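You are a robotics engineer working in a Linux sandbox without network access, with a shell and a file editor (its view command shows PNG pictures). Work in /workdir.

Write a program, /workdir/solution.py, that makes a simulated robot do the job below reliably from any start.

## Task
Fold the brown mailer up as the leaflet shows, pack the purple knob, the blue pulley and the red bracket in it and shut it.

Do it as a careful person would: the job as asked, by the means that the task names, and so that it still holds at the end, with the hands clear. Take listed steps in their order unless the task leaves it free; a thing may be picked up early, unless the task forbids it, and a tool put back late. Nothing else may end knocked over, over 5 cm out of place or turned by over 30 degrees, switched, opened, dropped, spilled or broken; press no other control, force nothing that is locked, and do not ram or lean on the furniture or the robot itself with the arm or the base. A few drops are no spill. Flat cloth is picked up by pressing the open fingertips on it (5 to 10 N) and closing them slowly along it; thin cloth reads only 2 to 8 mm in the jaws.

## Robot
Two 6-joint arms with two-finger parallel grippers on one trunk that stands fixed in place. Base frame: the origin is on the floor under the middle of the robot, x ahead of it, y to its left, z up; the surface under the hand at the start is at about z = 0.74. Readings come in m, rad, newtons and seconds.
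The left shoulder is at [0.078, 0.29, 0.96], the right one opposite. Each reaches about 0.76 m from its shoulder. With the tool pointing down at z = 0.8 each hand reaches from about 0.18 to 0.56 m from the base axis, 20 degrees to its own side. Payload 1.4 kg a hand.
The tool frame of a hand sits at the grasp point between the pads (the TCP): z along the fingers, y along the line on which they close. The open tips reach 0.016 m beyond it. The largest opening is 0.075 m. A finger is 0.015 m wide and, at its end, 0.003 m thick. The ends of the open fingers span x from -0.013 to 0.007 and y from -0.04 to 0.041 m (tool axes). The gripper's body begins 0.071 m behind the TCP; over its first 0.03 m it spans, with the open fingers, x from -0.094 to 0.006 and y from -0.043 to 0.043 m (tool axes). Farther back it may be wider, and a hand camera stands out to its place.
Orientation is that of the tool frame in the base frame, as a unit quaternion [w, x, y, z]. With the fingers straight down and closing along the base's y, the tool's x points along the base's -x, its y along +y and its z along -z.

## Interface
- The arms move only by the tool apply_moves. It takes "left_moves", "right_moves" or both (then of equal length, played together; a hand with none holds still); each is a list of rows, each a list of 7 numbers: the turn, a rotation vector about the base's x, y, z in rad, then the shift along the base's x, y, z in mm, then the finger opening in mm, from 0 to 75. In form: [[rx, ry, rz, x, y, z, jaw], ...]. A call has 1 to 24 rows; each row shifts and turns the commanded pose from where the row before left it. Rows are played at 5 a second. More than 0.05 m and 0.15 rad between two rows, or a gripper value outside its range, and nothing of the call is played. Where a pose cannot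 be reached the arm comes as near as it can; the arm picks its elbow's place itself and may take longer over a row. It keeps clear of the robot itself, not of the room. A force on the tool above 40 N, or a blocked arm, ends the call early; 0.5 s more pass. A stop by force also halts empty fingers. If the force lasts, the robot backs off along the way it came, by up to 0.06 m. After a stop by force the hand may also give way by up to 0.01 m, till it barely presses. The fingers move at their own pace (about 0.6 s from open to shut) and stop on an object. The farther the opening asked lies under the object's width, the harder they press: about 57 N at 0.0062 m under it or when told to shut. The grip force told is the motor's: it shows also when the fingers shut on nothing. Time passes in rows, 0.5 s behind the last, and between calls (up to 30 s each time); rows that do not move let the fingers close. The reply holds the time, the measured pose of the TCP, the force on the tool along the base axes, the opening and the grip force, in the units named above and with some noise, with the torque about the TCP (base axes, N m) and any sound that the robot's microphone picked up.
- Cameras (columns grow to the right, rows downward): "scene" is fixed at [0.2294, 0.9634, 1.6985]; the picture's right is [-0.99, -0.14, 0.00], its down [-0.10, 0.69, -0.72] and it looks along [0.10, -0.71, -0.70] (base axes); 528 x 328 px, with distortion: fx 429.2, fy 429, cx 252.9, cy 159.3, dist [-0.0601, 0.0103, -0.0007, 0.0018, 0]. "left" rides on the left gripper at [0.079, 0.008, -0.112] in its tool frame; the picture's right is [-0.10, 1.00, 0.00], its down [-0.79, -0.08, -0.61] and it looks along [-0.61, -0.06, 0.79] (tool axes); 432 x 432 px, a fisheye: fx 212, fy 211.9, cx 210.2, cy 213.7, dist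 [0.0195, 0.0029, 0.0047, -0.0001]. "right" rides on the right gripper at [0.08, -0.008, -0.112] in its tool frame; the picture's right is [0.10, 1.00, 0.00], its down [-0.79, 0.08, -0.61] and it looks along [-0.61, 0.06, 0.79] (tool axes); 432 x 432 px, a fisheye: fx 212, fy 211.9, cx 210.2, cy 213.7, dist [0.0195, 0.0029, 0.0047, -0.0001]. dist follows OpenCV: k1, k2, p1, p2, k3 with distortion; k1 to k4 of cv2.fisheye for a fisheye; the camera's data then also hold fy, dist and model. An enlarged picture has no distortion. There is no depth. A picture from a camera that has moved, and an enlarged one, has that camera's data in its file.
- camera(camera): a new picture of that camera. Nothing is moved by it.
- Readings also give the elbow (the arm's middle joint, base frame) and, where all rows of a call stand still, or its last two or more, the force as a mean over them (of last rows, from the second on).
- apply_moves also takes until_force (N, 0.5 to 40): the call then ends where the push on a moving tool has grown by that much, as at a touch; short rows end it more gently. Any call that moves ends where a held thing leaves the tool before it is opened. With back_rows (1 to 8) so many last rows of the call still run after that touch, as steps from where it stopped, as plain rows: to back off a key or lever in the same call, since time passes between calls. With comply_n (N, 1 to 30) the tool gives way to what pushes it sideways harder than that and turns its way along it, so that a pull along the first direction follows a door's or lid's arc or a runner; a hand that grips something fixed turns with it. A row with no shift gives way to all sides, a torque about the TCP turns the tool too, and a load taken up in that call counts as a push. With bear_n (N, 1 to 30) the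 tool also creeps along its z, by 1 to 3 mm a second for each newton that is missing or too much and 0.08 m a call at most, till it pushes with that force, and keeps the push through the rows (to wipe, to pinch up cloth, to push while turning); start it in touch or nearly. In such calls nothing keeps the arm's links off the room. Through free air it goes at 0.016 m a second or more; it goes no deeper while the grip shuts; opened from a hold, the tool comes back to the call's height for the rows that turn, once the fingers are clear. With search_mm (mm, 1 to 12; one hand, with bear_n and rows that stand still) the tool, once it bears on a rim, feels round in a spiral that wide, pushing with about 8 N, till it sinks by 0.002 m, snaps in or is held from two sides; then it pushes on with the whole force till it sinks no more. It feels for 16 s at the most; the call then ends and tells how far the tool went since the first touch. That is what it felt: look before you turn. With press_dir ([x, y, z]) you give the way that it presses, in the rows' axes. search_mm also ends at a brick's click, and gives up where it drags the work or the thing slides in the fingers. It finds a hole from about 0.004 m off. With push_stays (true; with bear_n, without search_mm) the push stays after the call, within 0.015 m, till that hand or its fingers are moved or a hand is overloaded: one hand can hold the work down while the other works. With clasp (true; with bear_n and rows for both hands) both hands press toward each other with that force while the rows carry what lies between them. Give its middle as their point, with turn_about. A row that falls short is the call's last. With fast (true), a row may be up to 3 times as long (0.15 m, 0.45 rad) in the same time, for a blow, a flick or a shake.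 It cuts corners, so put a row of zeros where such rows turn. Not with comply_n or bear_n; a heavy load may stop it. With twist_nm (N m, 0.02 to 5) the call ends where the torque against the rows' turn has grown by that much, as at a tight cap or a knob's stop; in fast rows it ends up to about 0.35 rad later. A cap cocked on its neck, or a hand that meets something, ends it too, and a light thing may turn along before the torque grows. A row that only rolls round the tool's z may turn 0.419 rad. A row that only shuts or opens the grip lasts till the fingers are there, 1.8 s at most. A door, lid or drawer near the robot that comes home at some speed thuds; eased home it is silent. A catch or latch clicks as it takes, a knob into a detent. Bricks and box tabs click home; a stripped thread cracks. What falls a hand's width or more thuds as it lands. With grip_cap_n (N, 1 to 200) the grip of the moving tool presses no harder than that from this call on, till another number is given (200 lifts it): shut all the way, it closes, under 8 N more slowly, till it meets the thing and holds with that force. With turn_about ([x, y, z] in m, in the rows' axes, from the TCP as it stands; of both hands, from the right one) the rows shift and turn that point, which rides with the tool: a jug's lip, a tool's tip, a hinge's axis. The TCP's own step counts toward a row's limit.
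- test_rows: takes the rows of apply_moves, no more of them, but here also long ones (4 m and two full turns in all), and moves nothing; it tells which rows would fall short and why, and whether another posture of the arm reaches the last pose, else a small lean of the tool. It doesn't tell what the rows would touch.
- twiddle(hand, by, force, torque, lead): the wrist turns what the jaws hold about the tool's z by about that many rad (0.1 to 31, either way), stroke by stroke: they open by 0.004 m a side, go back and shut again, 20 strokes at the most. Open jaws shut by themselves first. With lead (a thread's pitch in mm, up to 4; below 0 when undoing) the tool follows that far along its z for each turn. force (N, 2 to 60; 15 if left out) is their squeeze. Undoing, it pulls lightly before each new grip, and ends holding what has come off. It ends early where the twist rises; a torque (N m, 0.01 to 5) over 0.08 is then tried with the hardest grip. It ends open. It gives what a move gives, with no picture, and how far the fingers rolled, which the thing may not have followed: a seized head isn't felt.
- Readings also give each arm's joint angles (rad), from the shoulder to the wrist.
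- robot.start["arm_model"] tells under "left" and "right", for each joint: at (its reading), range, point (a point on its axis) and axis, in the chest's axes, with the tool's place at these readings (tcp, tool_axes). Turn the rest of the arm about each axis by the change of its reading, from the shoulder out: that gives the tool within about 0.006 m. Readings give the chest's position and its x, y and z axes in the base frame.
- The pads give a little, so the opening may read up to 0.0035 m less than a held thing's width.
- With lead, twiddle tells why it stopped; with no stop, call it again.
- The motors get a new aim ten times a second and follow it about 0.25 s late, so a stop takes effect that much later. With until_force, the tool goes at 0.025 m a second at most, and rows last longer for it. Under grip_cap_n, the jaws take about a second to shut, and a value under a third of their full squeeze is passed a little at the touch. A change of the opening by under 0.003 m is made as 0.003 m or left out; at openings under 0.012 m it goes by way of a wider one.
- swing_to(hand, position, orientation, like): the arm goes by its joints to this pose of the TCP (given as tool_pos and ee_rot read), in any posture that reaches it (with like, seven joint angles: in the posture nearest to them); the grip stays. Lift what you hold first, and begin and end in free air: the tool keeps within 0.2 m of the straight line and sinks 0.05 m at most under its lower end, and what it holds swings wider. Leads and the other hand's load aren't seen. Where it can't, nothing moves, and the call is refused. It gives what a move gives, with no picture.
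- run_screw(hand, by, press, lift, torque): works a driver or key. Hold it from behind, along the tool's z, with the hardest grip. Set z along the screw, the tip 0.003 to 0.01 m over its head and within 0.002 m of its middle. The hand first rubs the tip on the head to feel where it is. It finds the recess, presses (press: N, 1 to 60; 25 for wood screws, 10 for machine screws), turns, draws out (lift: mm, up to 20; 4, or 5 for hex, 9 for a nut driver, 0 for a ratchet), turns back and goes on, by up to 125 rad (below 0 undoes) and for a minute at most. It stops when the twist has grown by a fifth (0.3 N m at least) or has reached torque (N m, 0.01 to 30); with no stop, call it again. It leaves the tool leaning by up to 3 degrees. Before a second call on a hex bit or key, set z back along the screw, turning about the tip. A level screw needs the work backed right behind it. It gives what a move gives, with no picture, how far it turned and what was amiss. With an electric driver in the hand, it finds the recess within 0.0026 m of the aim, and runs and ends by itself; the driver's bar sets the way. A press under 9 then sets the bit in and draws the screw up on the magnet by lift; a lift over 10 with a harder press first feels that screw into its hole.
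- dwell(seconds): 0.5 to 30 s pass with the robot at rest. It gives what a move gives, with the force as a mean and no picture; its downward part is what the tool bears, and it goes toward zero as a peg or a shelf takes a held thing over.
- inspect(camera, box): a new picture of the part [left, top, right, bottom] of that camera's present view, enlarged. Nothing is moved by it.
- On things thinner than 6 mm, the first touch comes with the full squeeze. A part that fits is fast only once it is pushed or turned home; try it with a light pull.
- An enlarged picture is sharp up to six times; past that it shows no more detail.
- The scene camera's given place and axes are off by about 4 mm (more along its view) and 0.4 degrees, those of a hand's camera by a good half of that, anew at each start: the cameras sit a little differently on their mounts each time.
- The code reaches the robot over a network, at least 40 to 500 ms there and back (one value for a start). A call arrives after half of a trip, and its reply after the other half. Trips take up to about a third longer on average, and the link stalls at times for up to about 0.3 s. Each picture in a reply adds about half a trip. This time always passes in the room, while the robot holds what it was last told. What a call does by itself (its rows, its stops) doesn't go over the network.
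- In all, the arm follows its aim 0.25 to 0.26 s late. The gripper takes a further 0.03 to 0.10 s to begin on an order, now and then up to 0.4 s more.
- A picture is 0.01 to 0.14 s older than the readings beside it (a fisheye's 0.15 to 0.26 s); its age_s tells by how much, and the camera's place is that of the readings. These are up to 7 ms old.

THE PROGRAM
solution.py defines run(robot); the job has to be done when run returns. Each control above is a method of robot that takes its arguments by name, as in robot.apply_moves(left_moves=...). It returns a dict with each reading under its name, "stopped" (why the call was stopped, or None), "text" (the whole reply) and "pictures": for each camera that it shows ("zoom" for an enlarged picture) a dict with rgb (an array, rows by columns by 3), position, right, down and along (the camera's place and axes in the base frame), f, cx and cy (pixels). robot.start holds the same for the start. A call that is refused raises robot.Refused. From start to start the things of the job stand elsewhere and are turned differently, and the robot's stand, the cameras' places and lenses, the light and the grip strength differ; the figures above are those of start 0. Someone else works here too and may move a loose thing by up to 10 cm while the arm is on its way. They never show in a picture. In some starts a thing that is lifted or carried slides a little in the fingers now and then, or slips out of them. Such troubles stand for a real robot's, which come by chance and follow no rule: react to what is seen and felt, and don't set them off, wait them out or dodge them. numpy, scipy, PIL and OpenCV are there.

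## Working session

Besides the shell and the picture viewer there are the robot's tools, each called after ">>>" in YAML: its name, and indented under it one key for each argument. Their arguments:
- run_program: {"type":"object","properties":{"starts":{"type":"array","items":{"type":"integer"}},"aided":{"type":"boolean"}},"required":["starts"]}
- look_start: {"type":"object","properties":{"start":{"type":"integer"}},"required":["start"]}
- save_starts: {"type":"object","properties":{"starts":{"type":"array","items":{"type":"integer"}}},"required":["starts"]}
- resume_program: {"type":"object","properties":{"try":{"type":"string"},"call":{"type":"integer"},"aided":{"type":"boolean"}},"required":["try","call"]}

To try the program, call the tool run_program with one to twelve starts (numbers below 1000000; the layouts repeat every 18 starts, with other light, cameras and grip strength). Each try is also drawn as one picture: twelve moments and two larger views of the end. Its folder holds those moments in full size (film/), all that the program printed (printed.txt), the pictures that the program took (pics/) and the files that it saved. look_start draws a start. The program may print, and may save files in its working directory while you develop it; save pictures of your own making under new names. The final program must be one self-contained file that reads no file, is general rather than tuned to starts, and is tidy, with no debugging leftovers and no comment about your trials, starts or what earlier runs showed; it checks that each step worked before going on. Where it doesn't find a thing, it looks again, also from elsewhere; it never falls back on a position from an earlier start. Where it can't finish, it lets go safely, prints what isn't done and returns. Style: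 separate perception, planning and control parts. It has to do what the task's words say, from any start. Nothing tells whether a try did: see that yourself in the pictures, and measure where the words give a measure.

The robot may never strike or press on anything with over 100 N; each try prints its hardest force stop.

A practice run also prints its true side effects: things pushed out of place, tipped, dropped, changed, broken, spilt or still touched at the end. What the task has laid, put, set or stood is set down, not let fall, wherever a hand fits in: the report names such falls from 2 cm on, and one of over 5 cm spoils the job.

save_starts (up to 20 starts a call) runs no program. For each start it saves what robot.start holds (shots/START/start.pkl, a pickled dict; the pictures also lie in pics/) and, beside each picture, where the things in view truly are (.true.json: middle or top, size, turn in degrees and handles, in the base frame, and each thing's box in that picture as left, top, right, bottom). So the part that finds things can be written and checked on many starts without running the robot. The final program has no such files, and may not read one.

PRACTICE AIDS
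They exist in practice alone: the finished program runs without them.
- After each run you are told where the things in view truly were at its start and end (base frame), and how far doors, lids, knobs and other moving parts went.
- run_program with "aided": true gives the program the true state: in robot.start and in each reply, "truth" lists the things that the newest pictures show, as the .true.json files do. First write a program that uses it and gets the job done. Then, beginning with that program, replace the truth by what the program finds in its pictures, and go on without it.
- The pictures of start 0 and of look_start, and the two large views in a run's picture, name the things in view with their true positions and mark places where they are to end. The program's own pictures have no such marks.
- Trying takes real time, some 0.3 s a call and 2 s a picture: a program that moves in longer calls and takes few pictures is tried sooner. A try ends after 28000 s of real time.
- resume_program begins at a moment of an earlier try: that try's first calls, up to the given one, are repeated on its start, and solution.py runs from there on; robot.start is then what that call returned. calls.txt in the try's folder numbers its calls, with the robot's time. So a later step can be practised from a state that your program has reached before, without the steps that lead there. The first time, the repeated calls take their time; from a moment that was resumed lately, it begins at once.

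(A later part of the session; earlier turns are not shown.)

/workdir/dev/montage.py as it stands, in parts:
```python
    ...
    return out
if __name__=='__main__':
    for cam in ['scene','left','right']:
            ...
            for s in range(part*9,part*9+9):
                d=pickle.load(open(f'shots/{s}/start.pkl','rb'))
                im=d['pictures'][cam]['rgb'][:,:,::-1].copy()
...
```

>>> run_program:
  starts: [1]
  aided: true

```text
start 1: the program ran to its end; ended at 32 s after 31 calls; force stops 0; side effects: none; picture: runs/003_start1/film.png
truly, at the start (base frame, m): brown mailer middle [0.35, -0.034, 0.741], turned -103.0 degrees; purple knob middle [0.526, 0.186, 0.75], turned -100.0 degrees; brown mailer inside top [0.354, -0.035, 0.743], turned -103.0 degrees; blue pulley middle [0.433, -0.296, 0.75], turned -69.0 degrees; red bracket middle [0.284, -0.303, 0.75], turned 160.0 degrees; brown mailer right inner wall middle [0.306, -0.22, 0.741], turned to 0.0 degrees (shut 90.0, open 0.0); brown mailer right wall top middle [0.314, -0.189, 0.741], turned to 0.0 degrees (shut 90.0, open 0.0); brown mailer right outer wall middle [0.321, -0.158, 0.741], turned to 0.0 degrees (shut 90.0, open 0.0); brown mailer right back ear middle [0.409, -0.173, 0.741], turned to 0.0 degrees (shut 90.0, open 0.0); brown mailer right front ear middle [0.235, -0.132, 0.741], turned to -0.0 degrees (shut 90.0, open 0.0); crank middle [0.356, -0.41, 0.766], turned 90.0 degrees; brown mailer left front ear middle [0.291, 0.106, 0.741], turned to -0.0 degrees (shut 90.0, open 0.0); brown mailer front wall middle [0.262, -0.013, 0.741], turned to 0.0 degrees (shut 90.0, open 0.0); spool pinion middle [0.426, -0.396, 0.774], turned -90.0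 degrees; brown mailer right lid wing middle [0.501, -0.181, 0.741], turned to 0.0 degrees (shut 90.0, open 0.0); brown mailer back wall middle [0.438, -0.055, 0.741], turned to -0.0 degrees (shut 90.0, open 0.0)
truly, at the end (base frame, m): brown mailer middle [0.35, -0.034, 0.741], turned -103.0 degrees; purple knob middle [0.526, 0.186, 0.75], turned -100.0 degrees; brown mailer inside top [0.354, -0.035, 0.743], turned -103.0 degrees; blue pulley middle [0.433, -0.296, 0.75], turned -69.0 degrees; red bracket middle [0.284, -0.303, 0.75], turned 160.0 degrees; brown mailer right inner wall middle [0.306, -0.22, 0.741], turned to 0.0 degrees (shut 90.0, open 0.0); brown mailer right wall top middle [0.314, -0.189, 0.741], turned to 0.0 degrees (shut 90.0, open 0.0); brown mailer right outer wall middle [0.321, -0.158, 0.741], turned to 0.0 degrees (shut 90.0, open 0.0); brown mailer right back ear middle [0.409, -0.173, 0.741], turned to 0.0 degrees (shut 90.0, open 0.0); brown mailer right front ear middle [0.235, -0.132, 0.741], turned to -0.0 degrees (shut 90.0, open 0.0); brown mailer left front ear middle [0.291, 0.106, 0.741], turned to -0.0 degrees (shut 90.0, open 0.0); brown mailer front wall middle [0.262, -0.013, 0.741], turned to 0.0 degrees (shut 90.0, open 0.0); brown mailer left outer wall middle [0.379, 0.09, 0.741], turned to 0.0 degrees (shut 90.0, open 0.0); crank middle [0.356, -0.41, 0.766], turned 90.0 degrees; spool pinion middle [0.426, -0.396, 0.774], turned -90.0 degrees; brown mailer left wall top middle [0.387, 0.122, 0.741], turned to 0.0 degrees (shut 90.0, open 0.0)
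truly, parts that move: brown mailer right inner wall turns from 90 (shut) to 0 (open) degrees: 0 at the start, 0 to 0 on the way, 0 at the end; brown mailer right wall top turns from 90 (shut) to 0 (open) degrees: 0 at the start, 0 to 0 on the way, 0 at the end; brown mailer right outer wall turns from 90 (shut) to 0 (open) degrees: 0 at the start, 0 to 0 on the way, 0 at the end; brown mailer right back ear turns from 90 (shut) to 0 (open) degrees: 0 at the start, 0 to 0 on the way, 0 at the end; brown mailer right front ear turns from 90 (shut) to 0 (open) degrees: -0 at the start, -0 to -0 on the way, -0 at the end; brown mailer left front ear turns from 90 (shut) to 0 (open) degrees: -0 at the start, -0 to -0 on the way, -0 at the end; brown mailer front wall turns from 90 (shut) to 0 (open) degrees: 0 at the start, 0 to 0 on the way, 0 at the end; brown mailer right lid wing turns from 90 (shut) to 0 (open) degrees: 0 at the start, 0 to 0 on the way, 0 at the end
, -0.035, 0.743], 'size': [0.152, 0.096], 'yaw': -103.0}, {'name': 'blue pulley', 'centre': [0.433, -0.296, 0.75], 'size': [0.042, 0.042, 0.02], 'yaw': -69.0, 'tilt': 0, 'foot_top_z': [0.74, 0.759]}, {'name': 'red bracket', 'centre': [0.284, -0.303, 0.75], 'size': [0.044, 0.044, 0.02], 'yaw': 160.0, 'tilt': 0, 'foot_top_z': [0.74, 0.76]}, {'name': 'brown mailer right inner wall', 'centre': [0.306, -0.22, 0.741], 'handles': [[0.302, -0.241, 0.741]], 'moves': 'turns', 'axis': [-0.97, 0.23, 0.0], 'pivot': [0.313, -0.193, 0.741], 'now': 0.0, 'shut_open': [90.0, 0.0]}, {'name': 'brown mailer right wall top', 'centre': [0.314, -0.189, 0.741], 'moves': 'turns', 'axis': [-0.97, 0.23, 0.0], 'pivot': [0.314, -0.186, 0.741], 'now': 0.0, 'shut_open': [90.0, 0.0]}, {'name': 'brown mailer right outer wall', 'centre': [0.321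, -0.158, 0.741], 'moves': 'turns', 'axis': [-0.97, 0.23, 0.0], 'pivot': [0.328, -0.129, 0.741], 'now': 0.0, 'shut_open': [90.0, 0.0]}, {'name': 'brown mailer right back ear', 'centre': [0.409, -0.173, 0.741], 'handles': [[0.4, -0.194, 0.741]], 'moves': 'turns', 'axis': [-0.97, 0.23, 0.0], 'pivot': [0.417, -0.147, 0.741], 'now': 0.0, 'shut_open': [90.0, 0.0]}, {'name': 'brown mailer right front ear', 'centre': [0.235, -0.132, 0.741], 'handles': [[0.234, -0.155, 0.741]], 'moves': 'turns', 'axis': [-0.97, 0.23, 0.0], 'pivot': [0.24, -0.105, 0.741], 'now': -0.0, 'shut_open': [90.0, 0.0]}, {'name': 'brown mailer left front ear', 'centre': [0.291, 0.106, 0.741], 'handles': [[0.3, 0.126, 0.741]], 'moves': 'turns', 'axis': [0.97, -0.23, 0.0], 'pivot': [0.283, 0.08, 0.741], 'now': -0.0, 'shut_open': [90.0, 0.0]}, {'name': 'brown mailer front wall', 'centre': [0.262, -0.013, 0.741], 'moves': 'turns', 'axis': [0.23, 0.97, 0.0], 'pivot': [0.29, -0.02, 0.741], 'now': 0.0, 'shut_open': [90.0, 0.0]}, {'name': 'brown mailer left outer wall', 'centre': [0.379, 0.09, 0.741], 'moves': 'turns', 'axis': [0.97, -0.23, 0.0], 'pivot': [0.373, 0.062, 0.741], 'now': 0.0, 'shut_open': [90.0, 0.0]}, {'name': 'crank', 'centre': [0.356, -0.41, 0.766], 'size': [0.06, 0.02, 0.046], 'yaw': 90.0, 'tilt': 0, 'foot_top_z': [0.743, 0.789]}, {'name': 'spool pinion', 'centre': [0.426, -0.396, 0.774], 'size': [0.027, 0.027, 0.061], 'yaw': -90.0, 'tilt': 0, 'foot_top_z': [0.744, 0.805]}, {'name': 'brown mailer left wall top', 'centre': [0.387, 0.122, 0.741], 'moves': 'turns', 'axis': [0.97, -0.23, 0.0], 'pivot': [0.386, 0.118, 0.741], 'now': 0.0, 'shut_open': [90.0, 0.0]}], 'pictures': {}}
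```

```bash
cd /workdir; cut -c1-330 runs/003_start1/printed.txt; ls runs/003_start1 . ; cat > dev/rect0.py <<'EOF'
import pickle, numpy as np, cv2,glob
z=pickle.load(open(glob.glob('runs/003_start1/**/zooms.pkl',recursive=True)[0],'rb'))
a=np.radians(-13.1); c=np.array([0.3503,-0.034])
S=3 # px per mm
U,V=np.meshgrid(np.arange(-140,310,1/S),np.arange(240,-240,-1/S))
X=np.stack([c[0]+(U*np.cos(a)-V*np.sin(a))/1000,c[1]+(U*np.sin(a)+V*np.cos(a))/1000,0*U+0.7428],-1)
acc=np.zeros(U.shape+(3,));w=np.zeros(U.shape)
for p in z:
    d=X-p['position']; zz=d@p['along']
    x=(p['f']*(d@p['right'])/zz+p['cx']).astype('f4'); y=(p['f']*(d@p['down'])/zz+p['cy']).astype('f4')
    im=cv2.remap(p['rgb'],x,y,cv2.INTER_CUBIC).astype(float)
    m=(x>2)&(x<525)&(y>2)&(y<325)
    acc+=im*m[...,None]; w+=m
im=np.clip(acc/np.maximum(w,1)[...,None]*1.4,0,255).astype('u1')[:,:,::-1].copy()
cv2.imwrite('view/rect_raw.png',im)
for u in range(-140,310,20):
    cv2.line(im,((u+140)*S,0),((u+140)*S,12),(255,255,255),1); cv2.putText(im,str(u),((u+140)*S-10,24),0,0.4,(255,255,255),1)
for v in range(-240,240,20):
    cv2.line(im,(0,(240-v)*S),(12,(240-v)*S),(255,255,255),1); cv2.putText(im,str(v),(14,(240-v)*S+4),0,0.4,(255,255,255),1)
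cv2.imwrite('view/a.png',im)
EOF
python3 dev/rect0.py
```

```text
4.2 [0.2671, 0.0545, 1.0066]
5.5 [0.2671, 0.0545, 1.0066]
6.7 [0.2671, 0.0545, 1.0066]
7.9 [0.3033, 0.0547, 1.0075]
9.1 [0.3038, 0.0544, 1.0079]
10.4 [0.304, 0.0545, 1.0081]
11.7 [0.3041, 0.0545, 1.0082]
12.9 [0.3038, 0.0544, 1.0084] [-2.4, 2.4, -1.7] 16
14.2 [0.303, 0.0534, 1.0082] [-0.1, 0.0, 0.3] 16
15.5 [0.3029, 0.0536, 1.0082] [1.0, 1.2, 0.9] 16
16.7 [0.3011, 0.0543, 1.006] [2.2, -2.2, 1.4] 16
17.9 [0.2998, 0.0553, 1.0042] [2.5, -1.6, 1.5] 16
19.1 [0.2974, 0.0556, 1.0041] [3.3, -2.1, 2.1] 16
20.4 [0.2949, 0.0552, 1.0036] [4.3, -2.6, 2.1] 16
21.6 [0.2931, 0.0559, 1.0034] [3.4, -0.7, 1.4] 16
22.9 [0.2921, 0.055, 1.0025] [2.6, -1.8, 0.7] 16
24.1 [0.2926, 0.0551, 0.9991] [2.6, -3.6, 2.5] 16
25.3 [0.2919, 0.0547, 0.9989] [2.0, -1.3, 1.3] 16
26.5 [0.2921, 0.0541, 0.9968] [2.4, -1.9, 1.3] 16
27.8 [0.2917, 0.0544, 0.9946] [1.6, -1.4, 0.8] 16
29.0 [0.2919, 0.0545, 0.992] [2.4, -2.5, 1.9] 16
30.2 [0.2918, 0.0541, 0.9896] [3.0, -1.0, 1.4] 16
31.4 [0.2921, 0.0542, 0.9888] [5.5, -3.1, 1.8] 16
{'stopped': None, 'text': 'left hand would fall short: row 1 (row 1: joint 4 at its end (1 is at the shoulder); short by 0.437 m and 0.0 rad; no clear posture reaches the last pose from here)', 'left hand would fall short': 'row 1 (row 1: joint 4 at its end (1 is at the shoulder); short by 0.437 m and 0.0 rad; no clear posture r
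.:
dev
pics
runs
shots
solution.py
start0
view

runs/003_start1:
calls.txt
film
film.png
pics
printed.txt
solution.py
zooms.pkl
```

View /workdir/view/a.png

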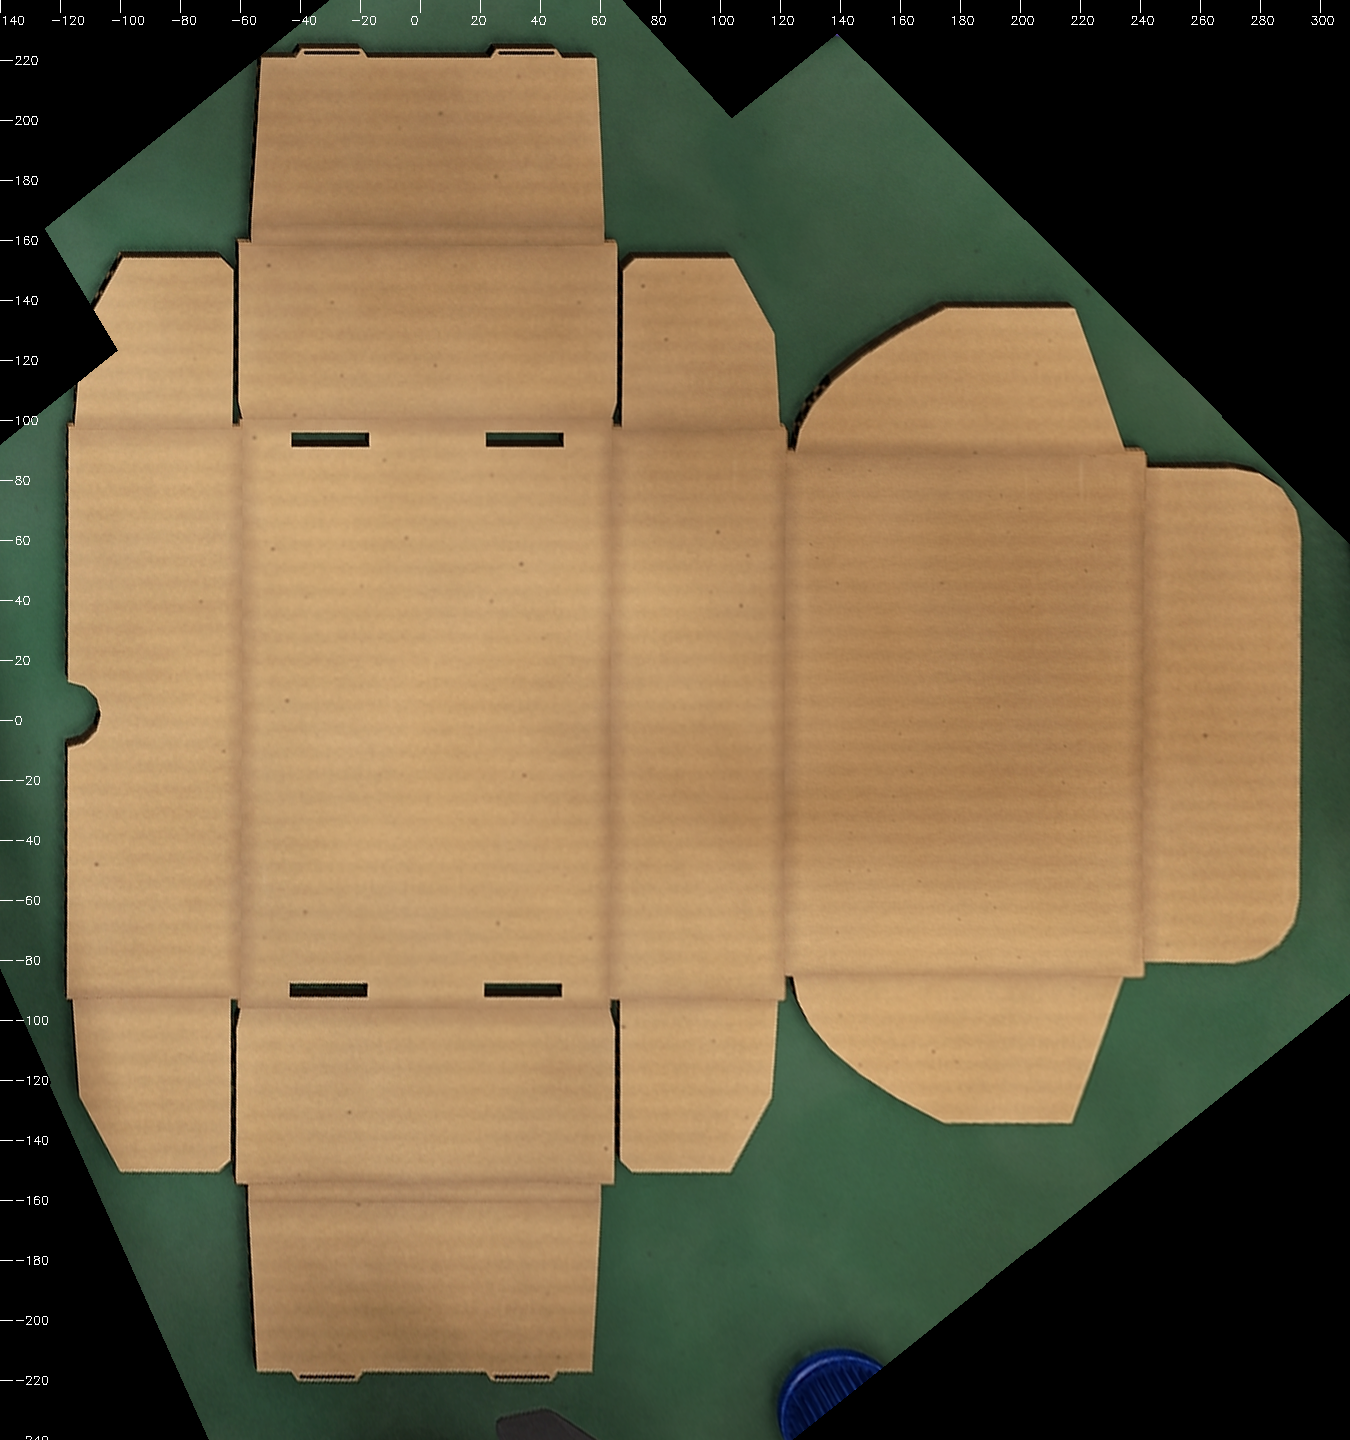

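```bash
cd /workdir; cat > dev/geo.py <<'EOF'
import numpy as np, cv2
from scipy.spatial.transform import Rotation as Rot
np.set_printoptions(precision=3,suppress=True,linewidth=200)
TABLE=740.0
THICK=2.8
def rotv(v): return Rot.from_rotvec(np.asarray(v,float)).as_matrix()
def vec(R): return Rot.from_matrix(R).as_rotvec()
def rx(d): return rotv([np.radians(d),0,0])
def ry(d): return rotv([0,np.radians(d),0])
def rz(d): return rotv([0,0,np.radians(d)])
def pose(R=None,p=(0,0,0)):
    T=np.eye(4)
    if R is not None: T[:3,:3]=R
    T[:3,3]=p
    return T
def inv(T): return pose(T[:3,:3].T,-T[:3,:3].T@T[:3,3])
def app(T,P): return np.asarray(P,float)@T[:3,:3].T+T[:3,3]
def unit(v):
    v=np.asarray(v,float); return v/np.linalg.norm(v,axis=-1,keepdims=True)
def about(p,axis,ang):
    R=rotv(np.asarray(axis,float)*ang); p=np.asarray(p,float); return pose(R,p-R@p)
def quat(q): return Rot.from_quat([q[1],q[2],q[3],q[0]]).as_matrix()
def tool_read(r,h): return pose(quat(r[h+'_ee_rot']),1000*np.array(r[h+'_tool_pos']))

class Cam:
    def __init__(s,p):
        s.rgb=p['rgb']; s.f=np.array([p['f'],p.get('fy',p['f'])]); s.c=np.array([p['cx'],p['cy']])
        s.model=p.get('model','pin'); s.dist=np.array(p.get('dist',[0]*5),float)
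        R=np.stack([p['right'],p['down'],p['along']],1); u,_,v=np.linalg.svd(R)
        s.T=pose(u@v,1000*np.array(p['position']))
    def proj_cam(s,X):
        X=np.asarray(X,float); k=s.dist
        if s.model=='fisheye':
            r=np.maximum(np.hypot(X[...,0],X[...,1]),1e-9); t=np.arctan2(r,X[...,2]); t2=t*t
            d=t*(1+t2*(k[0]+t2*(k[1]+t2*(k[2]+t2*k[3]))))
            xy=X[...,:2]*(d/r)[...,None]
        else:
            xy=X[...,:2]/np.maximum(X[...,2:],1e-6)
            if s.model=='radial':
                x,y=xy[...,0],xy[...,1]; r2=x*x+y*y; g=1+r2*(k[0]+r2*(k[1]+r2*k[4]))
                xy=np.stack([x*g+2*k[2]*x*y+k[3]*(r2+2*x*x),y*g+k[2]*(r2+2*y*y)+2*k[3]*x*y],-1)
        return xy*s.f+s.c
    def proj(s,P,T=None): return s.proj_cam(app(inv(s.T if T is None else T),P))
    def rays(s,px):
        xy=(np.asarray(px,float)-s.c)/s.f; k=s.dist
        if s.model=='fisheye':
            d=np.maximum(np.linalg.norm(xy,axis=-1),1e-9); t=d.copy()
            for _ in range(8):
                t2=t*t; t=d/(1+t2*(k[0]+t2*(k[1]+t2*(k[2]+t2*k[3]))))
            return np.concatenate([xy*(np.sin(t)/d)[...,None],np.cos(t)[...,None]],-1)
        g=xy.copy()
        for _ in range(6):
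            X=np.concatenate([g,np.ones(g.shape[:-1]+(1,))],-1)
            g=g+xy-(s.proj_cam(X)-s.c)/s.f
        return unit(np.concatenate([g,np.ones(g.shape[:-1]+(1,))],-1))
    def on_plane(s,px,z,T=None):
        T=s.T if T is None else T
        d=s.rays(px)@T[:3,:3].T
        return T[:3,3]+d*((z-T[2,3])/d[...,2])[...,None]

# panels: name -> (parent, hinge point, hinge axis, outline)
def _panels():
    P={}
    notch=[(-120+10.5*np.sin(a),10.5*np.cos(a)) for a in np.linspace(0,np.pi,7)]
    P['floor']=(None,None,None,[(-61.5,-98.2),(61.5,-98.2),(61.5,98.2),(-61.5,98.2)])
    P['front']=('floor',(-61.5,0),(0,1),[(-61.5,-95.3),(-61.5,95.3),(-120,95.3)]+notch+[(-120,-95.3)])
    P['back']=('floor',(61.5,0),(0,-1),[(61.5,-95.3),(119.2,-95.3),(119.2,95.3),(61.5,95.3)])
    P['lid']=('back',(119,0),(0,-1),[(119.2,-87.3),(238.6,-87.3),(238.6,87.3),(119.2,87.3)])
    arc=[(269+22*np.sin(a),-60.7-22*np.cos(a)) for a in np.linspace(0,np.pi/2,5)]
    P['tuck']=('lid',(238.6,0),(0,-1),[(238.6,-82.7)]+arc+[(u,-v) for u,v in arc[::-1]]+[(238.6,82.7)])
    for n,s in (('L',1),('R',-1)):
        m=lambda pts:[(u,s*v) for u,v in (pts if s>0 else pts[::-1])]
        ear=[(64.8,95),(117.3,95),(115.3,127.8),(101.7,152.5),(68.7,152.5),(64.8,148.5)]
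        P['bear'+n]=('back',(0,s*95),(s,0),m(ear))
        P['fear'+n]=('front',(0,s*95),(s,0),m([(-u-0.3,v) for u,v in ear[::-1]]))
        P['outer'+n]=('floor',(0,s*98.3),(s,0),m([(-61.5,98.2),(61.5,98.2),(63,103.5),(63,156.4),(-63,156.4),(-63,103.5)]))
        P['top'+n]=('outer'+n,(0,s*156.4),(s,0),m([(-58.7,156.4),(58.7,156.4),(58.7,163),(-58.7,163)]))
        P['inner'+n]=('top'+n,(0,s*163),(s,0),m([(-58.7,163),(58.7,163),(56,219),(44,219),(42,222.3),(22.7,222.3),(21,219),(-21,219),(-22.7,222.3),(-42,222.3),(-44,219),(-56,219)]))
        P['wing'+n]=('lid',(0,s*87),(s,0),m([(122,87.3),(231.7,87.3),(215,136),(172.7,136),(157.7,128.5),(144.3,120),(134.3,112),(127.7,103.5),(123.7,95)]))
    return {k:(a,b,c,np.array(d,float)) for k,(a,b,c,d) in P.items()}
PANELS=_panels()
TRUE={'front':'front wall','back':'back wall','lid':'lid','tuck':'tuck flap'}
for n,w in (('L','left'),('R','right')):
    TRUE.update({'bear'+n:w+' back ear','fear'+n:w+' front ear','outer'+n:w+' outer wall','top'+n:w+' wall top','inner'+n:w+' inner wall','wing'+n:w+' lid wing'})
def panel_poses(ang):
    """box frame: origin on the table under the floor's middle; panels lie z=0..THICK"""
    T={}
    for k,(par,p,ax,_) in PANELS.items():
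        T[k]=np.eye(4) if par is None else T[par]@about([p[0],p[1],THICK/2],[ax[0],ax[1],0],np.radians(ang.get(k,0)))
    return T
def truth_box(things):
    for t in things:
        if t['name']=='brown mailer':
            yaw=(t['yaw']+90+90)%180-90
            return pose(rz(yaw),[1000*t['centre'][0],1000*t['centre'][1],TABLE])
def outline_samples(step=6):
    pts=[];nrm=[]
    polys=[p[3].astype('f4') for p in PANELS.values()]
    for k,(_,_,_,poly) in PANELS.items():
        for a,b in zip(poly,np.roll(poly,-1,0)):
            L=np.linalg.norm(b-a)
            if L<8: continue
            d=(b-a)/L; n=np.array([d[1],-d[0]]); m=max(1,int((L-4)/step))
            for t in (np.arange(m)+.5)/m:
                p=a+d*(2+t*(L-4))
                if all(cv2.pointPolygonTest(q,tuple(map(float,p+n*o)),False)<0 for q in polys for o in (2,5,9)):
                    pts.append([*p,THICK]);nrm.append([*n,0])
    return np.array(pts),np.array(nrm)

class Kin:
    def __init__(s,model,chest=(0,0,960)):
        idx=[0,1,3,4,5,6]; s.idx=idx
        s.q0=np.array(model['at'])[idx]; s.rng=np.array(model['range'])[idx]
        s.pt=1000*np.array(model['point'])[idx]+chest; s.ax=unit(np.array(model['axis'])[idx])
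        R=np.array(model['tool_axes']).T; u,_,v=np.linalg.svd(R)
        s.T0=pose(u@v,1000*np.array(model['tcp'])+chest)
    def chain(s,q):
        T=np.eye(4); pts=[];axs=[]
        for i in range(6):
            pts.append(app(T,s.pt[i])); axs.append(T[:3,:3]@s.ax[i])
            T=T@about(s.pt[i],s.ax[i],q[i]-s.q0[i])
        return T@s.T0,np.array(pts),np.array(axs)
    def fk(s,q): return s.chain(q)[0]
    def jac(s,q):
        T,p,a=s.chain(q)
        return T,np.concatenate([np.cross(a,T[:3,3]-p),a],1).T
    def ik(s,T,q=None,it=40):
        q=(s.q0 if q is None else np.array(q)).copy(); W=np.array([1,1,1,200,200,200.])
        for _ in range(it):
            F,J=s.jac(q); e=np.r_[T[:3,3]-F[:3,3],vec(T[:3,:3]@F[:3,:3].T)]*W
            if np.abs(e).max()<0.05: break
            J=J*W[:,None]; dq=np.linalg.solve(J.T@J+25*np.eye(6),J.T@e)
            dq*=min(1,0.4/np.abs(dq).max()); q=np.clip(q+dq,s.rng[:,0],s.rng[:,1])
        return q,np.linalg.norm(e)
EOF
cat > dev/pnp.py <<'EOF'
from geo import *
OP,ON=outline_samples()
def sample(img,xy):
    return cv2.remap(img,xy[...,0].astype('f4'),xy[...,1].astype('f4'),cv2.INTER_LINEAR,borderMode=cv2.BORDER_CONSTANT)
def edge_hits(cam,img,P,N,Tcb,reach):
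    X=app(Tcb,P); p=cam.proj_cam(X); d=np.cross(N,[0,0,1]); t=cam.proj_cam(app(Tcb,P+d))-p; t=unit(t); n=np.stack([t[:,1],-t[:,0]],1)
    n*=np.sign(np.sum(n*(cam.proj_cam(app(Tcb,P+N))-p),1))[:,None]
    o=np.arange(-reach-4,reach+4.01,0.5)
    S=sample(img,p[:,None]+n[:,None]*o[None,:,None])
    R=S[...,0]; hue=(S[...,0]-S[...,1])/(S[...,0]+S[...,1]+10); yel=(S[...,1]-S[...,2])/(S[...,1]+S[...,2]+10)
    g=(R[:,6:-10]-R[:,10:-6]); card=(hue[:,:-16]>0.02)&(hue[:,:-16]<0.25)&(yel[:,:-16]>0.05); green=hue[:,16:]<-0.06
    g=g*card*green; k=g.argmax(1); i=np.arange(len(k)); ok=(g[i,k]>12)&(k>0)&(k<g.shape[1]-1)
    G=(R[:,6:-10]-R[:,10:-6]); k=np.clip(k,1,g.shape[1]-2); a,b,c=G[i,k-1],G[i,k],G[i,k+1]
    off=o[8:-8][k]+0.5*np.clip(0.5*(a-c)/np.minimum(a-2*b+c,-1e-6),-1,1)
    return ok,p+n*off[:,None],n
def fit_flat(cam,Tcb,reaches=(25,20,12,8,5,3,3)):
    img=cv2.GaussianBlur(cam.rgb.astype('f4'),(0,0),0.7)
    for reach in reaches:
        ok,q,n=edge_hits(cam,img,OP,ON,Tcb,reach)
        P,q,n=OP[ok],q[ok],n[ok]
        if len(P)<15: return Tcb,0,9
        for _ in range(4):
            f=lambda x:np.sum((cam.proj_cam(app(Tcb@pose(rotv(x[3:]/200),x[:3]),P))-q)*n,1)
            r=f(np.zeros(6)); J=np.stack([(f(e*.01)-r)/.01 for e in np.eye(6)],1)
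            w=1/(1+(r/(0.25*reach))**2)
            x=-np.linalg.solve(J.T@(J*w[:,None])+1e-3*reach*np.eye(6),J.T@(w*r))
            Tcb=Tcb@pose(rotv(x[3:]/200),x[:3])
    return Tcb,len(P),np.median(np.abs(r))
def draw(cam,Tcb,ang={},scale=2,im=None,col=(0,255,255)):
    if im is None: im=cv2.resize(cam.rgb[:,:,::-1],None,fx=scale,fy=scale,interpolation=cv2.INTER_CUBIC)
    T=panel_poses(ang)
    for k,(_,_,_,poly) in PANELS.items():
        pts=np.concatenate([np.linspace(a,b,6)[:-1] for a,b in zip(poly,np.roll(poly,-1,0))])
        px=(cam.proj_cam(app(Tcb@T[k],np.c_[pts,np.full(len(pts),THICK)]))+.5)*scale-.5
        cv2.polylines(im,[np.clip(px*8,-1e5,1e5).astype(np.int32)],True,col,1,cv2.LINE_AA,3)
    return im
if __name__=='__main__':
    import pickle,json
    for s in range(18):
        d=pickle.load(open(f'shots/{s}/start.pkl','rb'))
        th=sum([json.load(open(f'shots/{s}/pics/000_{c}.true.json'))['things'] for c in ['scene','left','right']],[])
        B=truth_box(th)
        for h in ['left','right']:
            cam=Cam(d['pictures'][h]); Tcb,n,e=fit_flat(cam,inv(cam.T)@B)
            C=B@inv(Tcb); D=C@inv(cam.T); tool=tool_read(d,h)
            print(s,h,n,round(e,2),'cam err',C[:3,3]-cam.T[:3,3],'rot',np.degrees(vec(D[:3,:3])),'tcp err',(D@tool)[:3,3]-tool[:3,3])
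EOF
python3 dev/pnp.py
```

```text
0 left 154 0.11 cam err [-3.174 -8.228  3.51 ] rot [ 0.505 -0.319  4.863] tcp err [-2.151 -0.438  3.916]
0 right 159 0.11 cam err [ 4.647 -2.373 -3.135] rot [-0.32   1.002 -0.178] tcp err [ 2.699 -3.248 -4.561]
1 left 171 0.11 cam err [-5.244  1.993  0.675] rot [-0.956  0.079 -1.022] tcp err [-5.587 -1.286  0.744]
1 right 157 0.12 cam err [-1.997  5.659  7.244] rot [ 0.486  0.671 -4.612] tcp err [-2.771  0.188  6.366]
2 left 171 0.13 cam err [-15.149  -6.296  -3.373] rot [-0.496 -4.926 -2.68 ] tcp err [ -6.38  -11.17    3.963]
2 right 167 0.11 cam err [-0.132 -4.729 -2.065] rot [ 1.26  -1.637  3.62 ] tcp err [2.283 2.857 0.526]
3 left 146 0.15 cam err [0.494 1.034 0.506] rot [-0.983  1.796  1.436] tcp err [-2.803  1.055 -1.777]
3 right 178 0.13 cam err [-1.735  1.555  0.273] rot [-0.34  -0.067 -0.677] tcp err [-1.513 -0.05   0.322]
4 left 174 0.11 cam err [3.184 5.098 2.89 ] rot [-0.043  1.502 -2.02 ] tcp err [-0.113  2.254  0.845]
4 right 149 0.11 cam err [-7.458  6.273 -7.151] rot [ 2.633 -3.541 -2.56 ] tcp err [-0.147  7.748 -1.672]
5 left 141 0.09 cam err [ 3.276  1.967 -5.852] rot [ 1.367 -0.472 -1.836] tcp err [ 3.908  2.03  -5.398]
5 right 133 0.14 cam err [-6.906  7.107 -2.489] rot [ 0.373 -2.487 -4.576] tcp err [-1.689  1.27   1.108]
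6 left 144 0.09 cam err [-1.989 -0.454 -4.865] rot [ 0.183 -1.924  0.37 ] tcp err [ 1.746  0.426 -2.136]
6 right 96 0.09 cam err [16.486 -4.244  2.224] rot [-0.833  4.669 -2.205] tcp err [ 7.366 -8.827 -4.036]
7 left 160 0.11 cam err [ 4.856  0.999 -2.297] rot [ 2.571  1.317 -1.229] tcp err [ 2.102  4.367 -4.448]
7 right 152 0.12 cam err [-1.444 -2.197 -6.852] rot [-0.061 -2.527  2.247] tcp err [ 3.039  0.911 -3.234]
8 left 158 0.12 cam err [14.066 21.038  3.189] rot [ 0.768  4.338 -7.689] tcp err [ 3.777 12.366 -2.731]
8 right 120 0.09 cam err [-2.884 12.198  7.345] rot [-1.598  1.157 -6.564] tcp err [-4.895  0.001  5.686]
9 left 160 0.09 cam err [ 3.405  2.238 -0.617] rot [ 3.891 -0.484 -1.406] tcp err [ 4.187  7.852 -0.384]
9 right 116 0.08 cam err [-15.958  -6.627 -11.659] rot [-3.351 -7.018 -1.056] tcp err [ -2.764 -14.497  -1.212]
10 left 156 0.14 cam err [  2.267 -16.008  -2.052] rot [1.315 0.037 9.018] tcp err [ 2.42  -0.864 -2.136]
10 right 106 0.11 cam err [-0.977  0.678 -0.491] rot [ 0.097 -0.548  0.229] tcp err [0.054 1.189 0.294]
11 left 141 0.11 cam err [ 4.335 -2.732 -3.458] rot [2.381 0.126 2.019] tcp err [ 4.271  4.713 -3.848]
11 right 117 0.08 cam err [-0.315 -0.329 -5.628] rot [-0.751 -0.619  2.642] tcp err [ 0.543  1.88  -4.867]
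12 left 156 0.1 cam err [5.907 1.364 4.865] rot [1.87  2.127 2.261] tcp err [1.925 8.132 1.79 ]
12 right 172 0.14 cam err [-3.025 -5.952  0.412] rot [-0.977 -0.951  4.261] tcp err [-1.957 -1.889  1.563]
13 left 158 0.1 cam err [15.145  1.217 -0.457] rot [2.814 2.561 2.269] tcp err [10.28   9.872 -4.193]
13 right 130 0.09 cam err [-14.349 -12.13   -6.994] rot [-5.033 -4.386  3.348] tcp err [ -6.169 -16.853  -0.881]
14 left 186 0.15 cam err [0.705 1.713 4.287] rot [-0.252  0.519 -0.245] tcp err [-0.346  0.883  3.61 ]
14 right 181 0.13 cam err [-7.806 10.497 -9.698] rot [ 0.955 -4.563 -2.645] tcp err [ 1.359  8.533 -2.999]
15 left 148 0.11 cam err [ 0.137 -3.788  0.785] rot [-1.569  0.318  2.052] tcp err [-0.232 -3.986  0.534]
15 right 106 0.13 cam err [ 3.521 -2.547  0.167] rot [-0.358  1.111 -0.723] tcp err [ 1.413 -4.24  -1.39 ]
16 left 177 0.14 cam err [-1.875  6.857  0.452] rot [-2.668 -0.575 -2.161] tcp err [-1.261 -1.323  1.868]
16 right 127 0.12 cam err [-1.771  2.145 -6.591] rot [-1.341 -1.805  0.186] tcp err [ 1.711 -0.196 -4.2  ]
17 left 146 0.12 cam err [ 2.299  3.667 -1.262] rot [ 0.635  0.124 -1.935] tcp err [ 1.746  2.182 -1.539]
17 right 170 0.14 cam err [-4.528 -0.032 -3.699] rot [ 2.98  -2.307 -1.227] tcp err [0.154 3.976 0.137]
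```

```bash
cd /workdir; cat > dev/ctl.py <<'EOF'
from geo import *
DOWN=np.array([[-1.,0,0],[0,1,0],[0,0,-1]])
def lerp(A,B,t):
    return pose(rotv(t*vec(B[:3,:3]@A[:3,:3].T))@A[:3,:3],A[:3,3]+t*(B[:3,3]-A[:3,3]))
def nsteps(A,B,mm=40,rad=0.13):
    return max(1,int(np.ceil(max(np.linalg.norm(B[:3,3]-A[:3,3])/mm,np.linalg.norm(vec(B[:3,:3]@A[:3,:3].T))/rad))))
class Raw:
    def __init__(s,robot):
        s.robot=robot; s.r=robot.start
        s.cmd={h:tool_read(s.r,h) for h in ('left','right')}; s.jaw={'left':75,'right':75}
    def go(s,mm=40,rad=0.13,**goal):
        n=max(nsteps(s.cmd[h],T,mm,rad) for h,T in goal.items())
        path={h:[lerp(s.cmd[h],T,(k+1)/n) for k in range(n)] for h,T in goal.items()}
        for k in range(0,n,24):
            kw={}
            for h in goal:
                rows=[]
                for T in path[h][k:k+24]:
                    rows.append([*map(float,vec(T[:3,:3]@s.cmd[h][:3,:3].T)),*map(float,T[:3,3]-s.cmd[h][:3,3]),float(s.jaw[h])]); s.cmd[h]=T
                kw[h+'_moves']=rows
            s.r=s.robot.apply_moves(**kw)
            if s.r['stopped']: print('STOP',s.r['stopped'])
        return s.r
EOF
cat > solution.py <<'EOF'
import sys; sys.path.insert(0,'/workdir/dev')
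from ctl import *
import pickle,time
def run(robot):
    R=Raw(robot); B=truth_box(robot.start['truth']); rng=np.random.default_rng(1); data=[]
    park={'left':pose(rz(-20)@DOWN,[300,330,1020]),'right':pose(rz(20)@DOWN,[300,-330,1020])}
    R.go(**park)
    t0=time.time()
    for h,s in (('left',1),('right',-1)):
        kin=Kin(robot.start['arm_model'][h])
        k=0
        while k<24:
            p=app(B,[rng.uniform(-30,90),s*rng.uniform(-40,130),rng.uniform(70,200)])
            tilt=rng.uniform(-45,45,2)
            T=pose(rx(tilt[0]*0.7-s*15)@ry(tilt[1]*0.8)@rz(rng.uniform(-70,70)-s*40)@DOWN,p)
            q,e=kin.ik(T)
            if e>1 or np.min(np.minimum(q-kin.rng[:,0],kin.rng[:,1]-q))<0.1: continue
            pts=app(T,[[80,0,-112],[-90,0,-70],[-44,0,-160]])
            if pts[:,2].min()<830 or pts[:,0].min()<170 or pts[:,0].max()>520: continue
            k+=1
            R.jaw[h]=[75,0,30][k%3]
            R.go(**{h:T}); r=robot.camera(camera=h)
            data.append((h,T,r))
        R.go(**{h:park[h]})
    pickle.dump((B,robot.start,data),open('calib.pkl','wb'))
    print(time.time()-t0, r['t'])
EOF
```

```text
(no output)
```

>>> run_program:
  starts: [13]
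  aided: true

```text
start 13: the program crashed; ended at 140 s after 99 calls; force stops 0; side effects: none; picture: runs/004_start13/film.png
truly, at the start (base frame, m): brown mailer middle [0.369, -0.002, 0.741], turned -97.0 degrees; purple knob middle [0.638, 0.151, 0.75], turned -125.0 degrees; brown mailer inside top [0.373, -0.003, 0.743], turned -97.0 degrees; blue pulley middle [0.572, -0.274, 0.75], turned 41.0 degrees; red bracket middle [0.464, -0.272, 0.75], turned 70.0 degrees; brown mailer left front ear middle [0.296, 0.13, 0.741], turned to -0.0 degrees (shut 90.0, open 0.0); brown mailer front wall middle [0.28, 0.009, 0.741], turned to 0.0 degrees (shut 90.0, open 0.0); bearing plate middle [0.37, -0.47, 0.744], turned -90.0 degrees; brown mailer left outer wall middle [0.385, 0.124, 0.741], turned to 0.0 degrees (shut 90.0, open 0.0); brown mailer left wall top middle [0.389, 0.157, 0.741], turned to 0.0 degrees (shut 90.0, open 0.0); brown mailer left inner wall middle [0.393, 0.188, 0.741], turned to 0.0 degrees (shut 90.0, open 0.0); spacer tube middle [0.456, -0.502, 0.763], turned -90.0 degrees; spacer tube middle [0.456, -0.45, 0.763], turned -90.0 degrees; brown mailer left back ear middle [0.473, 0.108, 0.741], turned to 0.0 degrees (shut 90.0, open 0.0); brown mailer right front ear middle [0.266, -0.113, 0.741], turned to -0.0 degrees (shut 90.0, open 0.0); brown mailer back wall middle [0.459, -0.013, 0.741], turned to -0.0 degrees (shut 90.0, open 0.0)
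truly, at the end (base frame, m): brown mailer middle [0.369, -0.002, 0.741], turned -97.0 degrees; purple knob middle [0.638, 0.151, 0.75], turned -125.0 degrees; brown mailer inside top [0.373, -0.003, 0.743], turned -97.0 degrees; blue pulley middle [0.572, -0.274, 0.75], turned 41.0 degrees; red bracket middle [0.464, -0.272, 0.75], turned 70.0 degrees; crank middle [0.456, -0.36, 0.766], turned 90.0 degrees; brown mailer right inner wall middle [0.346, -0.192, 0.741], turned to 0.0 degrees (shut 90.0, open 0.0); bearing plate middle [0.37, -0.47, 0.744], turned -90.0 degrees; spacer tube middle [0.456, -0.45, 0.763], turned -90.0 degrees; brown mailer right wall top middle [0.35, -0.161, 0.741], turned to 0.0 degrees (shut 90.0, open 0.0); brown mailer left inner wall middle [0.393, 0.188, 0.741], turned to 0.0 degrees (shut 90.0, open 0.0); spool pinion middle [0.526, -0.346, 0.774], turned -90.0 degrees; brown mailer left wall top middle [0.389, 0.157, 0.741], turned to 0.0 degrees (shut 90.0, open 0.0); red hex driver middle [0.585, 0.384, 0.818], turned -90.0 degrees; brown mailer left front ear middle [0.296, 0.13, 0.741], turned to -0.0 degrees (shut 90.0, open 0.0); crank gear middle [0.526, -0.416, 0.783], turned -90.0 degrees
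truly, parts that move: brown mailer left front ear turns from 90 (shut) to 0 (open) degrees: -0 at the start, -0 to -0 on the way, -0 at the end; brown mailer front wall turns from 90 (shut) to 0 (open) degrees: 0 at the start, 0 to 0 on the way, 0 at the end; brown mailer left outer wall turns from 90 (shut) to 0 (open) degrees: 0 at the start, 0 to 0 on the way, 0 at the end; brown mailer left wall top turns from 90 (shut) to 0 (open) degrees: 0 at the start, 0 to 0 on the way, 0 at the end; brown mailer left inner wall turns from 90 (shut) to 0 (open) degrees: 0 at the start, 0 to 0 on the way, 0 at the end; brown mailer left back ear turns from 90 (shut) to 0 (open) degrees: 0 at the start, 0 to 0 on the way, 0 at the end; brown mailer right front ear turns from 90 (shut) to 0 (open) degrees: -0 at the start, -0 to -0 on the way, -0 at the end; brown mailer back wall turns from 90 (shut) to 0 (open) degrees: -0 at the start, -0 to -0 on the way, -0 at the end
Traceback (most recent call last):
  File "solution.py", line 26, in run
    print(time.time()-t0, r['t'])
                          ~^^^^^
KeyError: 't'
```

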